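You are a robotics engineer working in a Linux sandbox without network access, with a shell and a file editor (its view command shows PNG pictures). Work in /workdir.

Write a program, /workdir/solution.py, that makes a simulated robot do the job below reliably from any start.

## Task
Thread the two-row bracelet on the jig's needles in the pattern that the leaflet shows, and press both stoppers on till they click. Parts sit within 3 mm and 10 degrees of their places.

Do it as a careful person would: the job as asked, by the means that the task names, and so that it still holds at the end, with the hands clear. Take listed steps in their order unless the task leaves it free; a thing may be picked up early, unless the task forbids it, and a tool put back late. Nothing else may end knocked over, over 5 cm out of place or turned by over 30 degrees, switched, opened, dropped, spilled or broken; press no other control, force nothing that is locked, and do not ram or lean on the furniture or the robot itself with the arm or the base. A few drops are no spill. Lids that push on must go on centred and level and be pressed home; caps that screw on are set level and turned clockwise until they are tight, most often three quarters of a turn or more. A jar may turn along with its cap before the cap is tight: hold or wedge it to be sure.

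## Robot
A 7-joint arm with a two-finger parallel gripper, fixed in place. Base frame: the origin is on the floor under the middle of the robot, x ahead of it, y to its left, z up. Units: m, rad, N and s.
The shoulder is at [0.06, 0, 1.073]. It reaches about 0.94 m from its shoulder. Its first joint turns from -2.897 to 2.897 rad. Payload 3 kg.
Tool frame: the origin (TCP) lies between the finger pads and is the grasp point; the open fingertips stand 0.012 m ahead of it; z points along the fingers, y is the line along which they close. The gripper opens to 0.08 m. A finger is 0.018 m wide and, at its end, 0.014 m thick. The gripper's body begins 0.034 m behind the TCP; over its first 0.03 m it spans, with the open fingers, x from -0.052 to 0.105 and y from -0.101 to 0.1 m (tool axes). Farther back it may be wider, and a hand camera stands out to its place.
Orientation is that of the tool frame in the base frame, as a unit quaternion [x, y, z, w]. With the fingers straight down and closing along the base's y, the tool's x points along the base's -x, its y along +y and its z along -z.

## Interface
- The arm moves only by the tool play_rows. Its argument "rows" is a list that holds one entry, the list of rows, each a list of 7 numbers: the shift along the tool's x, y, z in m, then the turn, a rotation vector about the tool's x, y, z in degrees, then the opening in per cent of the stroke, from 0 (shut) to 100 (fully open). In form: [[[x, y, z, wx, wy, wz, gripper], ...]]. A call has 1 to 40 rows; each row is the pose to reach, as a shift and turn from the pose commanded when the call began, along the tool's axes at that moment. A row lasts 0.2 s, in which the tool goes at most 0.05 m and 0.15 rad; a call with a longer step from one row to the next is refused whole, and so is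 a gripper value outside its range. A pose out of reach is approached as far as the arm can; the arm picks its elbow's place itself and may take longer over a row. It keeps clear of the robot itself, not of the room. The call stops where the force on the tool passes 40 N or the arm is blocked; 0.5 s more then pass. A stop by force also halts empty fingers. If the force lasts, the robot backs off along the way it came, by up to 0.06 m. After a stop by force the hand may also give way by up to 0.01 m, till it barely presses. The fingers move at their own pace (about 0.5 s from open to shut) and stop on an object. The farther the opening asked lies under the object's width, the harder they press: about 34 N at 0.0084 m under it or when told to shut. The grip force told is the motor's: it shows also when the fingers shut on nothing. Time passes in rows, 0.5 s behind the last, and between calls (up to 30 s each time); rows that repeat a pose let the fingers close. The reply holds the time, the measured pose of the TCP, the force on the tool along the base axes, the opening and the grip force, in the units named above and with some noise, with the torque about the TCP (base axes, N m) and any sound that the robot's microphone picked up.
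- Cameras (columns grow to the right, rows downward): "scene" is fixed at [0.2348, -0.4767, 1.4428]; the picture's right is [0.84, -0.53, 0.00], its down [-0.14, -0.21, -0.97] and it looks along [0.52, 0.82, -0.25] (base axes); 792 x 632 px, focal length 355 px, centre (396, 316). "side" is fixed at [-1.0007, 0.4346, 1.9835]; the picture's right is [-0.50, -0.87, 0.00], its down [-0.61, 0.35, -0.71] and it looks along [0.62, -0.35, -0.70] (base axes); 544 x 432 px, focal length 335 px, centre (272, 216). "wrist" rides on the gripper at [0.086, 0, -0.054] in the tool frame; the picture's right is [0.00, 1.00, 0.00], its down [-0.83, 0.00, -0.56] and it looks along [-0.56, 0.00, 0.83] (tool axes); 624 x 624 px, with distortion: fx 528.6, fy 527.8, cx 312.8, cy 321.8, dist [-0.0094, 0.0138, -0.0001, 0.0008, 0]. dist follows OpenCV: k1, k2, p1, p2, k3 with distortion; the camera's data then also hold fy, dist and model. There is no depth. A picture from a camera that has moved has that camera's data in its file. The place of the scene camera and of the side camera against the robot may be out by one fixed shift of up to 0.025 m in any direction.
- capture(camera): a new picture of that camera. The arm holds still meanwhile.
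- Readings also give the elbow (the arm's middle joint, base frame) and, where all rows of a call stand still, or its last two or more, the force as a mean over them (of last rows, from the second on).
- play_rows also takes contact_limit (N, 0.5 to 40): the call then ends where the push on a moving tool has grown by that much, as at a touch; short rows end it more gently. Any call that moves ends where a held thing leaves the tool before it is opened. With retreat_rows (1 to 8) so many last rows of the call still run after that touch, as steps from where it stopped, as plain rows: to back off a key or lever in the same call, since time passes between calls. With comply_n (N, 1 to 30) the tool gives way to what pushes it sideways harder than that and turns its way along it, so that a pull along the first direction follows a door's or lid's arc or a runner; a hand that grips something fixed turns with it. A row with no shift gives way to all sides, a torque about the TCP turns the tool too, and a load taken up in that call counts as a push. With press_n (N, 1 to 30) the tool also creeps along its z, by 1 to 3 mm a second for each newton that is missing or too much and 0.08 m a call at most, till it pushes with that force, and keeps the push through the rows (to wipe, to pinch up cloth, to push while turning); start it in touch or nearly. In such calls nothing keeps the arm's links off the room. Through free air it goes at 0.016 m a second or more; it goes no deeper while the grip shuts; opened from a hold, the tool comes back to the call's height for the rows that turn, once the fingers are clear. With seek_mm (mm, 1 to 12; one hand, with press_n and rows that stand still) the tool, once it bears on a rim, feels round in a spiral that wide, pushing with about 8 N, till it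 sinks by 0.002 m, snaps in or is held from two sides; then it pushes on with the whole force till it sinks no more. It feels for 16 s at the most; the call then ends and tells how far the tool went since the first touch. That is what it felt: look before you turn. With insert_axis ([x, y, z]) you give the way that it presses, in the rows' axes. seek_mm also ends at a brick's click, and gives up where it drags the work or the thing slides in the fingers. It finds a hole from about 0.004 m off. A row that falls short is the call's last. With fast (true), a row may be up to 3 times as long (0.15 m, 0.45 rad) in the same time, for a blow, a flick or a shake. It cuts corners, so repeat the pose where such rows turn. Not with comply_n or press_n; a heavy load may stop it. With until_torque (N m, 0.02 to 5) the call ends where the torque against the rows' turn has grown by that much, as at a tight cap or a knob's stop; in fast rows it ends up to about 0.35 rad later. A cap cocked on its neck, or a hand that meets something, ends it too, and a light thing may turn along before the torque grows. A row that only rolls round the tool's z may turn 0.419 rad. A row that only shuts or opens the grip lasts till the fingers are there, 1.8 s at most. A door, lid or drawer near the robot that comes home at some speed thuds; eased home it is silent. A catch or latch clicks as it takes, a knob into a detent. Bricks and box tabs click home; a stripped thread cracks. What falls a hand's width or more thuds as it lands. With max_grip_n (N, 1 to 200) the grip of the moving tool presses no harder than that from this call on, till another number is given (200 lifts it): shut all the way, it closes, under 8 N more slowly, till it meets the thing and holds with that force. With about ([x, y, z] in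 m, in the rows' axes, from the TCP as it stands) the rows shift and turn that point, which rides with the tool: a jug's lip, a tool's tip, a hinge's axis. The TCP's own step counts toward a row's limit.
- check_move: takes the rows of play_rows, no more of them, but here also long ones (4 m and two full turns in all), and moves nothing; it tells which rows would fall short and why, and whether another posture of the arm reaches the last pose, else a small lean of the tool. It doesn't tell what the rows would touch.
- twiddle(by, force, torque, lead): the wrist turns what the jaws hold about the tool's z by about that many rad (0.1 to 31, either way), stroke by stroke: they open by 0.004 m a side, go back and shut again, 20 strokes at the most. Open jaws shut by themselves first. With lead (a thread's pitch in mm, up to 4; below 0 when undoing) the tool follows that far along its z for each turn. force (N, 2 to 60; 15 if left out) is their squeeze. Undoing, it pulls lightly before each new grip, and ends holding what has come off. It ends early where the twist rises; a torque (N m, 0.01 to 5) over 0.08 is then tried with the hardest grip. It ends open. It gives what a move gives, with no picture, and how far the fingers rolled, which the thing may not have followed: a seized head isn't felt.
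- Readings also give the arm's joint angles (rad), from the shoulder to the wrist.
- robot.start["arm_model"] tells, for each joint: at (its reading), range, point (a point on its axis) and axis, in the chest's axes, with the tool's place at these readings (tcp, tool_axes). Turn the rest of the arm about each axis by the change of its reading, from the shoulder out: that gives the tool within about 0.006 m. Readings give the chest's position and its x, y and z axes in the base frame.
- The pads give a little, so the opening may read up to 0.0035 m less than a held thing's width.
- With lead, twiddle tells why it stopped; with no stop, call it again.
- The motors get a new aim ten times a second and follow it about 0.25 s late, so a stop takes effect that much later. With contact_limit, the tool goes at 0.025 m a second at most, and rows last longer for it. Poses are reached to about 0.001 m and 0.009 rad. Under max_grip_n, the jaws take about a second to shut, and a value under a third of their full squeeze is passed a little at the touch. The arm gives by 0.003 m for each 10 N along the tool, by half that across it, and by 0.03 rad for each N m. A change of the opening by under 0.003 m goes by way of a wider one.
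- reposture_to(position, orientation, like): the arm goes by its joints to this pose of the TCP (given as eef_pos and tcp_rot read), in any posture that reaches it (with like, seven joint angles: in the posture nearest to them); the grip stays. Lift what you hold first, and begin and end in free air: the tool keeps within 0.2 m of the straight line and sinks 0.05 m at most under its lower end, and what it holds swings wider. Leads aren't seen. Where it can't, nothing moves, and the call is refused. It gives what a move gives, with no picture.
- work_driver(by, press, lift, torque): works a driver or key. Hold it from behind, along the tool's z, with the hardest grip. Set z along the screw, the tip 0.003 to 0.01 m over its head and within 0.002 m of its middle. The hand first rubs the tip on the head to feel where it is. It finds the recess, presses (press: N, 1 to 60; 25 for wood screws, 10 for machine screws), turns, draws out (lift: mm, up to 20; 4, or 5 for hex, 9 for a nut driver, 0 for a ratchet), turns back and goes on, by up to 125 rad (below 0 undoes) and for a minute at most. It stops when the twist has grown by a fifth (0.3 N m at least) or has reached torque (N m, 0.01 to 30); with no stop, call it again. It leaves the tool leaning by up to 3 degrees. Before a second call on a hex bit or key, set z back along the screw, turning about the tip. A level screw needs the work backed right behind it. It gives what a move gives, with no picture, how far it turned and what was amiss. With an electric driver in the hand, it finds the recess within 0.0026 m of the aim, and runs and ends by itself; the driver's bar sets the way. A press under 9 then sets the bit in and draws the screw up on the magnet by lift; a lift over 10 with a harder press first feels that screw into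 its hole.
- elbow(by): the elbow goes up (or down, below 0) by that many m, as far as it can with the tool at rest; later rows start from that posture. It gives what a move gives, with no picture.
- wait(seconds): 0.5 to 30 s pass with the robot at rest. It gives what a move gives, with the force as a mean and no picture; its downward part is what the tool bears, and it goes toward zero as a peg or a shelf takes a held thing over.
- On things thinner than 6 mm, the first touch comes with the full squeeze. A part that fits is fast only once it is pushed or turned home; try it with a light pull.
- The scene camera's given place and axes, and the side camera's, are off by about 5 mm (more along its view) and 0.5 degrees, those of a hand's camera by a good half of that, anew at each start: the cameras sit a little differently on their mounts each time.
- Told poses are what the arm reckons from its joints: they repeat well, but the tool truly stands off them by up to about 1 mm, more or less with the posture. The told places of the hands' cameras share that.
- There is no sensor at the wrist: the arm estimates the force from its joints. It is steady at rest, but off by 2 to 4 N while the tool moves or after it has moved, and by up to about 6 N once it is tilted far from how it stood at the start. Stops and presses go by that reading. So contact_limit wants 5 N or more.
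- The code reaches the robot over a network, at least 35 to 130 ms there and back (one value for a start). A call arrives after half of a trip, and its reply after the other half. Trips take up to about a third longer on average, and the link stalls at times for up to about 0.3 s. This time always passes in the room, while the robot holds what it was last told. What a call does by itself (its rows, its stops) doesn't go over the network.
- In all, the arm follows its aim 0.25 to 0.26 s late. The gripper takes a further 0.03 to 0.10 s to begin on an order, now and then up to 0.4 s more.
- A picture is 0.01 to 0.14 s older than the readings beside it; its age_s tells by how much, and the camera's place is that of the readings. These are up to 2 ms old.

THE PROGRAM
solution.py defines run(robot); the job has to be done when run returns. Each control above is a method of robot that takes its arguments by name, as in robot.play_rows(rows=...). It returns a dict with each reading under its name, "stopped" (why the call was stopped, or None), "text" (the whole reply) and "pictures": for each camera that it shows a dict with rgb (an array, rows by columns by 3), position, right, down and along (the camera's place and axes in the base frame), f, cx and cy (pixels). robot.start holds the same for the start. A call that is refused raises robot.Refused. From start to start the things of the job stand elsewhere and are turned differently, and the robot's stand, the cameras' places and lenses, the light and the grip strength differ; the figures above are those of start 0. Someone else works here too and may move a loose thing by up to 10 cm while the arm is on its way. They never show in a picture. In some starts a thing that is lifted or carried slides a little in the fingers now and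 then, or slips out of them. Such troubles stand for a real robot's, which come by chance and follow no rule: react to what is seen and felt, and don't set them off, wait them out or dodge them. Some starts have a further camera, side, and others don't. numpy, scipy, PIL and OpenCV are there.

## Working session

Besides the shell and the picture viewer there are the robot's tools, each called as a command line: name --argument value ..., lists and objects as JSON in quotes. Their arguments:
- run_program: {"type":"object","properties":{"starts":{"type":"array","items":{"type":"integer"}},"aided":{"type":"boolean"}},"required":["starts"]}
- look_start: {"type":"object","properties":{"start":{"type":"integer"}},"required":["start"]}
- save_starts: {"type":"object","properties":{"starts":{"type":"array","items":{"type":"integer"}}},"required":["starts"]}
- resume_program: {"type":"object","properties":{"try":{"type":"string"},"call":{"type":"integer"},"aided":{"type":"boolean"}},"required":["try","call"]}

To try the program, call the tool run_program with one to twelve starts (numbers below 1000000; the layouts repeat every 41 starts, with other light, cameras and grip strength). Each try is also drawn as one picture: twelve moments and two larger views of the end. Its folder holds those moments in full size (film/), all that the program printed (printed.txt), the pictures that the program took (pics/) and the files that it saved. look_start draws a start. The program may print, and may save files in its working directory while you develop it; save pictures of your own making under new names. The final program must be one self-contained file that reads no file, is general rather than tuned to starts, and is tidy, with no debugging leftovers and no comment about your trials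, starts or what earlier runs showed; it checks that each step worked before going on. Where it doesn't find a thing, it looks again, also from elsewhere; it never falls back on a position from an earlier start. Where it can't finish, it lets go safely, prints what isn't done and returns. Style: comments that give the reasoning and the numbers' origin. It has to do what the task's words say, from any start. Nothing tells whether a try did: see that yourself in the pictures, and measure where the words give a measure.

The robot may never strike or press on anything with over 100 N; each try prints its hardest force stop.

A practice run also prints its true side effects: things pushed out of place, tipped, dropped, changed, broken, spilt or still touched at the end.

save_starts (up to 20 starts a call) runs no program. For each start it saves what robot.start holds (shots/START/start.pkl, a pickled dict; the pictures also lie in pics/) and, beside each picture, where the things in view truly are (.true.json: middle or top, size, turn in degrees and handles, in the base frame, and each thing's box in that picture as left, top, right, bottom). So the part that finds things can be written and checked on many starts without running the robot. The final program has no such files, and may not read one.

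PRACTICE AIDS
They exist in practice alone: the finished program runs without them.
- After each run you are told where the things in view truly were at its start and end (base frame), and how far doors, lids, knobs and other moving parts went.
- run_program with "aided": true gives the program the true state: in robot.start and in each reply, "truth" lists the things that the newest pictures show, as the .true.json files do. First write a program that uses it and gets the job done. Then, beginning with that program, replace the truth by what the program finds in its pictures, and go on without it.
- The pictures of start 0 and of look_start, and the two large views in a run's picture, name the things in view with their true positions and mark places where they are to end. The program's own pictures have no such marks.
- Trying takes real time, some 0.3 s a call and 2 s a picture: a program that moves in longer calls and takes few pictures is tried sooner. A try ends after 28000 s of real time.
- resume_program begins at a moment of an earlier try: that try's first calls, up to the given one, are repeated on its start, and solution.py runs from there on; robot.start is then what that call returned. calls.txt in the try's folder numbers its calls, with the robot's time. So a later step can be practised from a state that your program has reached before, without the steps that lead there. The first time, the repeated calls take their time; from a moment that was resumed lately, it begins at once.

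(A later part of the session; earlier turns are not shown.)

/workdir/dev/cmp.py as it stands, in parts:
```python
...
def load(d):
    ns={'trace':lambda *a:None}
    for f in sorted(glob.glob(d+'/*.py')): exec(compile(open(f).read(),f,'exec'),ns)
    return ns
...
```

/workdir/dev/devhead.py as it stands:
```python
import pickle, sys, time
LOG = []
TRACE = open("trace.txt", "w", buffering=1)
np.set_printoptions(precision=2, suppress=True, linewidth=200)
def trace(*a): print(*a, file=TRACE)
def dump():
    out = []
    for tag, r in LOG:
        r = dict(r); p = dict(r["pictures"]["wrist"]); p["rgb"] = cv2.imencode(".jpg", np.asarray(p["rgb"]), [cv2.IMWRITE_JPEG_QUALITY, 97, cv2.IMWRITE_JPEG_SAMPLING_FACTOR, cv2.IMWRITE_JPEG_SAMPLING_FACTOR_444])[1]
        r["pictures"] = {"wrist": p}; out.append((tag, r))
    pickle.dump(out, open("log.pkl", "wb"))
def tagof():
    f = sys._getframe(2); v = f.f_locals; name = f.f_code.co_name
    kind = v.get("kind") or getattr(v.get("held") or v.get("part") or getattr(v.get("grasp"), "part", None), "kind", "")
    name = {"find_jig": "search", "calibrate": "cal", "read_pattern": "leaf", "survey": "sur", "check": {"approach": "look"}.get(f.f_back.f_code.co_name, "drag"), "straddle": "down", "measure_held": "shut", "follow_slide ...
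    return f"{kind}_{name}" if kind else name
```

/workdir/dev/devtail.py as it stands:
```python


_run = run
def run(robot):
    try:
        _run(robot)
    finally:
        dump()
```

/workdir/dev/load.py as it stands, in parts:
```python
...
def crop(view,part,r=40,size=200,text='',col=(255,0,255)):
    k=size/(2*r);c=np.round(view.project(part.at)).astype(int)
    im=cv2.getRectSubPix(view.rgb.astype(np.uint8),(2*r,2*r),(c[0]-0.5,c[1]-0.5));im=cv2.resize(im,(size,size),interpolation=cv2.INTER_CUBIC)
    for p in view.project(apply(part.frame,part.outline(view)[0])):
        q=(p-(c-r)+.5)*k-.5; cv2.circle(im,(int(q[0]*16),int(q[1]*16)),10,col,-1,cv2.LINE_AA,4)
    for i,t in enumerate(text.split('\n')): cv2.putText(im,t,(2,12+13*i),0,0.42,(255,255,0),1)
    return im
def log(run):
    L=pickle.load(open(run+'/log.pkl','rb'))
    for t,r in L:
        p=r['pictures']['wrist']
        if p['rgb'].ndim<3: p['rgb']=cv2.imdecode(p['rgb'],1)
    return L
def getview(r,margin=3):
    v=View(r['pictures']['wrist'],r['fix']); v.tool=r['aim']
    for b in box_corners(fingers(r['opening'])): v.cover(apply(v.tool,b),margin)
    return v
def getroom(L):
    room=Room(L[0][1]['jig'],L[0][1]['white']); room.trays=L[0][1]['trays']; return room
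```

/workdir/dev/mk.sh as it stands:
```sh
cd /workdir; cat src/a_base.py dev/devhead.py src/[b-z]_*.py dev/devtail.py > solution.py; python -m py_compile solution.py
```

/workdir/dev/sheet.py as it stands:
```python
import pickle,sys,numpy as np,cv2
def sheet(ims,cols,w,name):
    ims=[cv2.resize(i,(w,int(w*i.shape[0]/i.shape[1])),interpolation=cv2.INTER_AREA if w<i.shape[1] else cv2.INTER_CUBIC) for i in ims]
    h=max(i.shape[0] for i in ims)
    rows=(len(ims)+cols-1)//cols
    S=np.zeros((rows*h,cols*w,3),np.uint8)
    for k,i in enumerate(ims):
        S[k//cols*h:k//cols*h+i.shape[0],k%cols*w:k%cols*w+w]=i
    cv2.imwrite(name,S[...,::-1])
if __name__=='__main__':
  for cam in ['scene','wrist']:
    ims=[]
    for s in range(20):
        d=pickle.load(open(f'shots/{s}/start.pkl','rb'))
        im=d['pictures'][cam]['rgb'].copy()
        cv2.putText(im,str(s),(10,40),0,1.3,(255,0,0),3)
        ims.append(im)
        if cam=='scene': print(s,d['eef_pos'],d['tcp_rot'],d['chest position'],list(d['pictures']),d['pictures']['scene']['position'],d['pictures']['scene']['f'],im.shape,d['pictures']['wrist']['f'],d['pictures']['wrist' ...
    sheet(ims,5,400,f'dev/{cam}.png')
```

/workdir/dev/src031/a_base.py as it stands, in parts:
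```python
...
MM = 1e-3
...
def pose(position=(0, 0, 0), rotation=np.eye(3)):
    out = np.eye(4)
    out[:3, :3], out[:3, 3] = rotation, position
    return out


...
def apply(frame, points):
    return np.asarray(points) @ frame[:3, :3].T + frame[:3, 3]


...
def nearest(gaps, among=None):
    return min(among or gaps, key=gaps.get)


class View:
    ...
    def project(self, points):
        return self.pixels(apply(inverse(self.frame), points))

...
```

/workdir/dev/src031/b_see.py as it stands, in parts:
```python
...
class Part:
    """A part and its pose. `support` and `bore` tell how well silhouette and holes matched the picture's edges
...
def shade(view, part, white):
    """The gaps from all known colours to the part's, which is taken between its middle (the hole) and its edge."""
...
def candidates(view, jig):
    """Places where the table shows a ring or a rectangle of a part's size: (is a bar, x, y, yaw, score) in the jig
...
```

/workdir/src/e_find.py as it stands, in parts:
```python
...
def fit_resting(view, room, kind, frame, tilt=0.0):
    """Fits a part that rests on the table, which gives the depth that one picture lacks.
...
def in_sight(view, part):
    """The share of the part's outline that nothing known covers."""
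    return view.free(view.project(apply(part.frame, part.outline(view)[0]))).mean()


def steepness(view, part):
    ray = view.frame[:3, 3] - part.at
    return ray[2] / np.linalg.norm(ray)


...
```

```bash
cd /workdir; for s in 86 213 171; do cat runs/043_start$s/trace.txt | cut -c1-140; done
```

```text
REFUSED reposture it found no way there; nothing moved
REFUSED reposture it found no way there; nothing moved
REPOSTURE [1.101, -0.705, 0.841, 1.506, 0.536, 1.285, 1.642] None
REPOSTURE [1.103, -0.703, 0.841, 1.051, 0.531, 1.285, 1.646] None
REPOSTURE [1.089, -0.696, 0.848, 0.574, 0.527, 1.293, 1.651] None
REPOSTURE [0.895, -0.623, 0.665, 0.639, 0.298, 1.293, 1.248] None
REPOSTURE [0.546, -0.55, 0.422, 0.593, 0.26, 1.368, 0.827] None
REPOSTURE [0.271, -0.473, 0.209, 0.593, 0.141, 1.408, 0.41] None
REPOSTURE [0.108, -0.412, 0.009, 0.623, -0.115, 1.44, 0.024] None
REPOSTURE [0.073, -0.414, 0.012, 1.025, -0.087, 1.436, 0.021] None
REPOSTURE [0.075, -0.407, -0.007, 1.414, -0.066, 1.443, 0.014] None
REPOSTURE [0.024, -0.403, 0.003, 1.805, -0.026, 1.45, 0.005] None
REPOSTURE [0.016, -0.403, -0.016, 2.203, -0.003, 1.445, 0.005] None
  play 4 [ 434.7  116.5 1170. ] [0.2 0.6 0.3] [-0.4, 1.2, -0.4] 0.0799 18.1   None
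  look 0 search [0.154, -0.44, 0.122, 2.236, 0.052, 1.484, -0.014]
  play 8 [ 289.3  344.7 1170. ] [-0.5  0.6  0.4] [0.9, 1.2, -1.6] 0.0799 22.3   None
  look 1 search [0.461, -0.408, 0.435, 2.171, 0.168, 1.492, -0.042]
  play 5 [ 411.8  409.2 1053.5] [-0.6  0.9  0.1] [-1.1, 1.3, -1.4] 0.0799 25.9   None
  look 2 search [0.422, 0.229, 0.471, 1.801, -0.066, 1.487, 0.129]
REPOSTURE [1.239, -0.328, 0.009, 2.14, 0.021, 1.466, 0.108] None
  play 12 [ 434.7  116.5 1170. ] [ 2.6 -1.6 -0.6] [0.4, 1.5, -1.2] 0.0801 6.2   None
  play 3 [ 434.7  116.5 1170. ] [ 2.4 -0.8 -0.4] [0.2, 0.6, -1.2] 0.0801 7.4   None
  look 0 search [0.731, -0.48, -0.354, 2.239, -0.141, 1.494, 0.188]
  play 8 [ 289.3  344.7 1170. ] [-1.1  0.4 -0.1] [0.1, 0.3, -0.9] 0.0801 11.9   None
  look 1 search [1.072, -0.368, -0.082, 2.175, -0.009, 1.471, 0.129]
  play 5 [ 259.2  457.  1054.5] [ 1.   0.1 -0. ] [2.0, -0.6, 0.4] 0.0801 15.5   None
  look 2 search [1.11, 0.059, 0.005, 1.995, 0.113, 1.415, 0.297]
REPOSTURE [-0.639, -0.407, -0.038, 2.21, -0.028, 1.477, -0.068] None
  play 12 [ 434.7  116.5 1170. ] [-1.1 -0.3 -0.4] [0.6, -0.6, 0.7] 0.0801 5.4   None
  look 0 search [-0.18, -0.473, 0.389, 2.227, 0.166, 1.499, -0.124]
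  play 8 [ 289.3  344.7 1170. ] [-0.3 -0.3  1.6] [1.1, -0.9, -0.6] 0.0801 9.7   None
  look 1 search [0.138, -0.501, 0.688, 2.169, 0.286, 1.518, -0.166]
  play 16 [ 407.8 -190.2 1170. ] [-0.3  0.5 -0.5] [0.2, 1.0, 1.1] 0.0801 15.6   None
  look 2 search [-0.522, -0.426, 0.024, 2.229, -0.002, 1.475, -0.061]
  play 7 [ 406.8 -406.6 1054.4] [-0.8  0.6 -0. ] [2.5, 0.6, 1.5] 0.0801 19.8   None
  look 3 search [-0.686, 0.194, -0.18, 1.82, 0.003, 1.48, -0.086]
```

```bash
cd /workdir; sh dev/mk.sh; cat src/e_find.py; grep -n -A14 'look 96 ' runs/033_start93/trace.txt | cut -c1-130 | grep -v play; grep -n  'look 9[0-9] \|look 10[0-9] \|look 11[0-2] ' runs/033_start93/trace.txt | cut -c1-60 | tr '\n' ';' | sed 's/\[[^;]*;/;/g'
```

```text
# ---------------------------------------------------------------------------------------------------------------------
# Finding the loose parts

def fit_resting(view, room, kind, frame, tilt=0.0):
    """Fits a part that rests on the table, which gives the depth that one picture lacks.
    `tilt` (rad) lets it lean, as on a tray's rim; its height is then set once more for the lean found."""
    part = Part(kind, frame.copy())
    lying = abs(frame[2, 2]) < 0.7
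    turns = [tilt, tilt, 0.08] if kind in BARS else [0, tilt, 0.15] if lying else [tilt, tilt, 0]
    for _ in range(2 if tilt else 1):
        part.at[:] = view.on_level(view.project(part.at), room.floor(part.at) + part.height / 2)
        axes = turn("z", heading(part.frame[:3, 2]))
        settle(view, part, [1.5 * MM, 1.5 * MM, 0, *turns], axes, 200, DOUBT * (tilt > 0))
    part.distance = np.linalg.norm(part.at - view.frame[:3, 3])
    return part


def fit_toppled(view, room, kind, level, last):
    """The best of all ways in which a fallen part may lie. A hole counts for a pose if it shows where expected, and
    against it if not. Lying flat is likelier than leaning, and the pose last seen wins a near tie."""
    if kind in BARS:
        turns = [turn("x", roll) for roll in (0, 45, 90, 135)]
    else:
        turns = [np.eye(3)] + [turn("z", way) @ turn("y", 90) for way in range(0, 180, 30)]
        turns += [rotation @ turn("x", 180) for rotation in turns if kind == "stopper"]
    guesses = [(level @ pose(rotation=rotation), tilt, -0.5 * tilt) for rotation in turns for tilt in (0, 0.15)]
    fits = [(fit_resting(view, room, kind, frame, tilt), bonus) for frame, tilt, bonus in guesses + [(last, 0, 0.04)]]
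    return max(fits, key=lambda fit: fit[0].support + 0.3 * (fit[0].bore - 0.4) * (fit[0].bore != 0) + fit[1])[0]


def fit_part(view, room, kind, frame, leeway):
    """The part of this kind near `frame`, if outline, holes and colour (within `leeway`) all bear it out."""
    level = pose(frame[:3, 3], turn("z", heading(frame[:3, 0])))
    part = fit_resting(view, room, kind, level)
    if kind in room.toppled and not (part.bore > 0.7 and part.support > 0.6):
        part = fit_toppled(view, room, kind, level, frame)
        trace("toppled?", kind, round(part.support, 2), round(part.bore, 2), round(np.degrees(np.arccos(np.clip(part.frame[2, 2], -1, 1)))))  # DEV
    if part.upright:
        # The dark hole is the surer sign: a cream bead's outline fades on the pale mat.
        sound = part.support > 0.42 if kind == "stopper" else part.support > 0.25 and part.bore > 0.55
    else:  # no hole may show, so the outline has to be clearer; and its side is lit otherwise than its top
        sound, leeway = part.support > 0.6, max(leeway, 0.4)
    gaps = shade(view, part, room.white)
    alike = BARS if kind in BARS else BEADS if kind in BEADS else [kind]
    return part if sound and gaps[kind] < leeway and nearest(gaps, alike) == kind else None


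def in_sight(view, part):
    """The share of the part's outline that nothing known covers."""
    return view.free(view.project(apply(part.frame, part.outline(view)[0]))).mean()


def steepness(view, part):
    ray = view.frame[:3, 3] - part.at
    return ray[2] / np.linalg.norm(ray)


def hides(view, part, point):
    hull = cv2.convexHull(view.project(apply(part.frame, part.hull)).astype(np.float32))
    return cv2.pointPolygonTest(hull, view.project(point), True) > -2


def update_parts(view, room, target=None):
    """Brings the map up to date with a view. Anything may have been moved, so every known part in plain sight (and
    `target` in any case) has to be found again or is struck off. Views flatter than 45 degrees are not relied on."""
    def add(part):
        if all(np.linalg.norm(part.at - other.at) > 10 * MM for other in room.parts):  # nearer, it is the same part
            room.parts.append(part)

    top = room.stack + BEAD_SIZE[2]  # what is threaded must not be taken for loose parts
    stack = corners(np.array([18 * MM, 39 * MM, top - STACK_FOOT])) + UP * (top + STACK_FOOT) / 2
    view.cover(apply(room.jig, stack), 3)
    kept = []
    for old in room.parts:
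        if old is target or (steepness(view, old) > 0.75 and in_sight(view, old) > 0.95):
            new = fit_part(view, room, old.kind, old.frame, 0.7)  # a known part may stand in the hand's shadow
            if new is None:
                trace("lost", old.kind, room.local(old.at) * 1e3)  # DEV
                continue
            if new.distance < old.distance or old is target or np.linalg.norm(new.at - old.at) > 4 * MM:
                old.frame, old.distance, old.support, old.bore = new.frame, new.distance, new.support, new.bore
        kept.append(old)
    room.parts = []
    for part in sorted(kept, key=lambda part: -part.support):
        add(part)
    # Bars go first, since a bar's end also answers to the ring of a bead.
    for is_bar, x, y, yaw, _ in sorted(candidates(view, room.jig), key=lambda found: (not found[0], -found[4])):
        spot = apply(room.jig, [x, y, 9 * MM])
        probe = Part("end" if is_bar else "cream", pose(spot, room.jig[:3, :3] @ turn("z", yaw)))
        if steepness(view, probe) < 0.7 or in_sight(view, probe) < 0.9 or room.wall_gap(spot) < 5 * MM or x < FRONT:
            continue
        kind = nearest(shade(view, probe, room.white))
        if kind == "plate" or (kind in BARS) != is_bar or any(hides(view, part, spot) for part in room.parts):
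            continue
        part = fit_part(view, room, kind, probe.frame, 0.25)
        if part is not None:
            add(part)
            if part in room.parts: trace("new", kind, room.local(part.at) * 1e3, round(part.support, 2), round(part.bore, 2))  # DEV
447:  look 96 spacer_front [-0.705, -0.147, 1.021, 2.527, 0.096, 0.443, 0.241]
448-placed spacer -0.1 0.84 0.09
450-ELBOW [-0.635, 0.157, 0.955, 1.881, -0.105, 1.517, 0.093]
451-REPOSTURE [0.237, 0.099, 0.037, 1.876, -0.007, 1.52, 0.003]
452-RESURVEY cream
454-  look 97 sur [-0.093, 0.433, -0.199, 1.51, -0.028, 1.611, -0.286]
456-  look 98 sur [0.101, 0.358, -0.08, 1.609, 0.037, 1.595, 0.012]
458-  look 99 sur [0.319, 0.464, -0.007, 1.45, 0.127, 1.623, 0.284]
460-  look 100 sur [0.539, 0.539, 0.089, 1.344, 0.115, 1.494, 0.597]
417:  look 90 spacer_drag ;424:  look 91 spacer_drag ;428:  look 92 spacer_look ;433:  look 93 spacer_down ;436:  look 94 spacer_shut ;440:  look 95 above ;447:  look 96 spacer_front ;454:  look 97 sur ;456:  look 98 sur ;458:  look 99 sur ;460:  look 100 sur ;462:  look 101 sur ;465:  look 102 sur ;468:  look 103 sur ;472:  look 104 sur ;474:  look 105 sur ;476:  look 106 sur ;478:  look 107 sur ;481:  look 108 sur ;483:  look 109 sur ;486:  look 110 sur ;491:  look 111 cream_look ;496:  look 112 cream_down ;
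```

```bash
cd /workdir; cat src/b_see.py
```

```text
# ---------------------------------------------------------------------------------------------------------------------
# Parts and their outlines. A part's z runs along its hole, a bar's x along its length.

def lathe(profile):
    """Points of a round body, from (radius, height) pairs in mm."""
    angles = np.arange(32) * np.pi / 16
    return np.array([[r * np.cos(a), r * np.sin(a), z] for r, z in profile for a in angles]) * MM


def corners(size):
    return np.array([[x, y, z] for x in (-0.5, 0.5) for y in (-0.5, 0.5) for z in (-0.5, 0.5)]) * size


BARS = ("spacer", "end")
BEADS = ("cream", "orange", "teal", "blue", "pink")
BEAD_SIZE = np.array([17, 17, 14.85]) * MM  # the height is what a bead adds to the stack
BEAD_HULL = lathe([(4.85 + 3.6 * np.cos(a), side * (4.4 + 3.3 * np.sin(a)))
                   for a in np.linspace(0, np.pi / 2, 6) for side in (-1, 1)])
BEAD_RIM = (2.2 * MM, 6.85 * MM)  # radius and height of the hole's visible rim
SIZE = {"spacer": np.array([39, 12, 8]) * MM, "end": np.array([39, 14, 10]) * MM,
        "stopper": np.array([14, 14, 14]) * MM}
BEVEL = np.array([0.25, 0.15, 0.5]) * MM  # a bar's rounded edges make it look this much smaller
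HULL = {"spacer": corners(SIZE["spacer"] - BEVEL), "end": corners(SIZE["end"] - BEVEL),
        "stopper": lathe([(6.2, -7), (7, -6), (7, 5), (5.6, 7)])}  # a stopper's hole is at its lower end only
RIM = {"spacer": (2.35 * MM, 3.8 * MM), "end": (2.35 * MM, 4.8 * MM), "stopper": (2.8 * MM, 6.8 * MM)}
# Colours against the table mat. Blue and pink beads and the plate are listed so that they are not taken for parts.
COLOURS = {"end": (0.93, 0.98, 1.09), "spacer": (1.08, 0.87, 0.37), "stopper": (0.235, 0.25, 0.29),
           "cream": (1.21, 1.19, 1.09), "orange": (1.17, 0.55, 0.27), "teal": (0.24, 0.72, 0.81),
           "blue": (0.25, 0.39, 1.06), "pink": (1.19, 0.65, 0.96), "plate": (0.43, 0.35, 0.33)}
OUTLINE = 64  # points round a part's silhouette
DOUBT = 0.015  # a pull toward the expected pose, just strong enough to decide where the edges say nothing


class Part:
    """A part and its pose. `support` and `bore` tell how well silhouette and holes matched the picture's edges
    (1 is perfect), `distance` from how far it was seen, `failures` how often it has been tried for."""

    def __init__(self, kind, frame):
        self.kind, self.frame = kind, frame
        self.size, self.hull = SIZE.get(kind, BEAD_SIZE), HULL.get(kind, BEAD_HULL)
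        self.holes = [-PITCH / 2, PITCH / 2] if kind in BARS else [0.0]
        self.rim = RIM.get(kind, BEAD_RIM)
        self.support, self.bore, self.distance, self.failures = 0.0, 0.0, np.inf, 0

    def copy(self):
        return Part(self.kind, self.frame.copy())

    @property
    def at(self):
        return self.frame[:3, 3]

    @property
    def upright(self):
        """Beads and bars may have either face up, a stopper only its closed end."""
        return (self.frame[2, 2] if self.kind == "stopper" else abs(self.frame[2, 2])) > 0.999

    @property
    def trusted(self):
        """Whether it may go straight on a needle. Other parts are first set down in the open and looked at anew."""
        return self.upright and self.failures <= 3

    @property
    def height(self):
        return self.size[2] if abs(self.frame[2, 2]) > 0.999 else np.ptp(self.hull @ self.frame[2, :3])

    def outline(self, view):
        """Points along the silhouette and then the visible hole rims, in the part's frame, and for each point a
        second one a little farther along, which gives the edge's direction."""
        pixels = view.project(apply(self.frame, self.hull)).astype(np.float32)
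        order = cv2.convexHull(pixels, returnPoints=False).ravel()
        ring = np.append(order, order[0])
        run = np.r_[0, np.cumsum(np.linalg.norm(np.diff(pixels[ring], axis=0), axis=1) + 1e-6)]
        places = (np.arange(OUTLINE) + 0.5) / OUTLINE * run[-1]
        points = np.stack([np.interp(places, run, c) for c in self.hull[ring].T], -1)
        ahead = np.stack([np.interp((places + run[-1] / 400) % run[-1], run, c) for c in self.hull[ring].T], -1)
        eye = apply(inverse(self.frame), view.frame[:3, 3])
        facing = -eye[2] if self.kind == "stopper" else abs(eye[2])
        angles, radius, level = np.arange(16) * np.pi / 8, self.rim[0], np.full(16, np.sign(eye[2]) * self.rim[1])
        for x in self.holes if facing > 0.3 * np.linalg.norm(eye) else []:  # a rim seen flatter is just a line
            rims = [np.c_[x + radius * np.cos(a), radius * np.sin(a), level] for a in (angles, angles + 0.05)]
            points, ahead = np.r_[points, rims[0]], np.r_[ahead, rims[1]]
        return points, ahead


def agreement(view, outline, frames):
    """For each pose and outline point: how well the picture's edge runs along it (-1 to 1), and how strong it is."""
    camera = inverse(view.frame) @ frames
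    here, ahead = (view.pixels(points @ camera[:, :3, :3].transpose(0, 2, 1) + camera[:, None, :3, 3])
                   for points in outline)
    du, dv = np.moveaxis(ahead - here, -1, 0)
    field = view.sample(here, view.edges)
    along = (field[..., 0] * (dv * dv - du * du) - field[..., 1] * 2 * du * dv) / (du * du + dv * dv + 1e-12)
    return along * view.free(here), field[..., 2]


def settle(view, part, spread, axes, tries=400, doubt=0.0):
    """Moves the part till its outline lies on the picture's edges. `spread` is how uncertain its three shifts and
    three turns (rad) about `axes` are; zero holds one fixed. Poses are drawn at random and the draw narrows on the
    best twelve, which gets past the false edges of shadows and highlights."""
    dice = np.random.default_rng(0)
    spread = np.asarray(spread, float)
    start, used = part.frame, spread > 0
    mean, root = np.zeros(used.sum()), np.eye(used.sum())
    weights = np.linspace(1, 0.1, 12) ** 2
    for count in (tries, tries // 2, 100, 100, 100, 100):
        draws = mean + dice.standard_normal((count, len(mean))) @ root.T
        six = np.zeros((count, 6))
        six[:, used] = draws * spread[used]
        frames = np.tile(start, (count, 1, 1))
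        frames[:, :3, 3] += six[:, :3] @ axes.T
        frames[:, :3, :3] = Rotation.from_rotvec(six[:, 3:] @ axes.T).as_matrix() @ start[:3, :3]
        along, strength = agreement(view, part.outline(view), frames)
        best = np.argsort(doubt * (draws ** 2).sum(1) - (along * strength).mean(1))[:len(weights)]
        mean = np.average(draws[best], 0, weights)
        scatter = np.atleast_2d(np.cov(draws[best].T, aweights=weights))
        root = np.linalg.cholesky(1.3 * scatter + 1e-6 * np.eye(len(mean)))  # widened, or it would narrow too soon
        part.frame = frames[best[0]]
    seen = view.free(view.project(apply(part.frame, part.outline(view)[0])))
    along = agreement(view, part.outline(view), part.frame[None])[0][0]
    part.support = along[:OUTLINE].sum() / max(seen[:OUTLINE].sum(), 24)  # a mostly hidden part cannot score high
    part.bore = along[OUTLINE:].mean() if len(along) > OUTLINE else 0.0
    return part


def shade(view, part, white):
    """The gaps from all known colours to the part's, which is taken between its middle (the hole) and its edge."""
    rim = view.project(apply(part.frame, part.outline(view)[0][:OUTLINE]))
    middle = rim.mean(0)
    inner = np.stack([middle + (rim - middle) * share for share in (0.5, 0.62, 0.74)])
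    colours = view.sample(inner)[view.free(inner) > 0]
    return colour_gaps(np.median(colours, 0) if len(colours) else np.ones(3), white, COLOURS)


def candidates(view, jig):
    """Places where the table shows a ring or a rectangle of a part's size: (is a bar, x, y, yaw, score) in the jig
    frame. The table is flattened at 1 mm a pixel, at about the height of the parts' widest outline."""
    middle = apply(inverse(jig), view.on_level([312, 280], jig[2, 3]))
    xs, ys = np.arange(-0.215, 0.26, MM), middle[1] + np.arange(-0.26, 0.26, MM)
    flat, _ = view.flatten(jig @ pose([0, 0, 9 * MM]), xs, ys)
    field = cv2.GaussianBlur(edge_field(flat, 1.0, 0.04)[..., :2], (0, 0), 1.0)

    def response(points, normals):
        total = 0
        for channel, weights in enumerate((np.cos(2 * normals), np.sin(2 * normals))):
            kernel = np.zeros((49, 49), np.float32)
            np.add.at(kernel, tuple(np.round(points[:, ::-1] + 24).astype(int).T), weights / len(points))
            total = total + cv2.filter2D(field[..., channel], -1, kernel)
        return total

    # Stopper, bead and bar, each a little over its size, as a slanting view adds some of the side.
    angles = np.arange(60) * np.pi / 30
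    rounds = [response(radius * np.c_[np.cos(angles), np.sin(angles)], angles) for radius in (7.5, 9.5)]
    flanks = [[u, v] for u in range(-18, 19) for v in (-7, 7)]
    ends = [[u, v] for u in (-20, 20) for v in np.arange(-5, 5.1, 0.5)]
    facing = np.r_[np.full(len(flanks), np.pi / 2), np.zeros(len(ends))]
    slants = np.arange(0, 180, 10)
    bars = [response(np.array(flanks + ends) @ turn("z", a)[:2, :2].T, facing + np.radians(a)) for a in slants]
    found = []
    for maps, is_bar in ((np.array(rounds), False), (np.array(bars), True)):
        top = maps.max(0)
        for row, column in zip(*np.nonzero((top == ndimage.maximum_filter(top, 13)) & (top > 0.45))):
            yaw = 90 - slants[maps[:, row, column].argmax()] if is_bar else 0
            found.append((is_bar, xs[row], ys[column], yaw, top[row, column]))
    return found
```

```bash
cd /workdir; cat > dev/missview.py <<'E'
exec(open('dev/load.py').read())
run=sys.argv[1]; x,y=float(sys.argv[2]),float(sys.argv[3]); idx=range(int(sys.argv[4]),int(sys.argv[5])+1); kind=sys.argv[6]
L=log(run); room=getroom(L); ims=[]
for i in idx:
    t,r=L[i]; v=getview(r,10); spot=apply(room.jig,[x*MM,y*MM,7.4*MM]); p=Part(kind,pose(spot))
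    px=v.project(spot)
    if not ((px>0)&(px<624)).all(): continue
    c=[f for f in candidates(v,room.jig) if np.hypot(f[1]-x*MM,f[2]-y*MM)<8*MM]
    q=fit_resting(v,room,kind,pose(spot)); g=shade(v,q,room.white)
    print(i,t,px.round(),'steep %.2f sight %.2f'%(steepness(v,p),in_sight(v,p)),[(b,round(s,2)) for b,_,_,_,s in c],'sup %.2f bore %.2f'%(q.support,q.bore),nearest(g),round(g[kind],2))
    ims.append(crop(v,p,50,300,str(i)))
cv2.imwrite('dev/a.png',np.hstack(ims)[...,::-1])
E
python dev/missview.py runs/033_start93 -157.7 32.6 97 111 cream
```

```text
103 sur [492. 353.] steep 0.75 sight 1.00 [(False, np.float32(0.74))] sup 0.39 bore 0.95 cream 0.1
106 sur [461. 127.] steep 0.95 sight 1.00 [(False, np.float32(0.79))] sup 0.81 bore 0.96 cream 0.01
107 sur [188. 125.] steep 0.96 sight 1.00 [(False, np.float32(0.79))] sup 0.89 bore 0.96 cream 0.01
110 sur [491. 352.] steep 0.75 sight 1.00 [(False, np.float32(0.75))] sup 0.37 bore 0.95 cream 0.12
111 cream_look [319. 262.] steep 0.89 sight 1.00 [(False, np.float32(0.63))] sup 0.72 bore 0.96 cream 0.08
```

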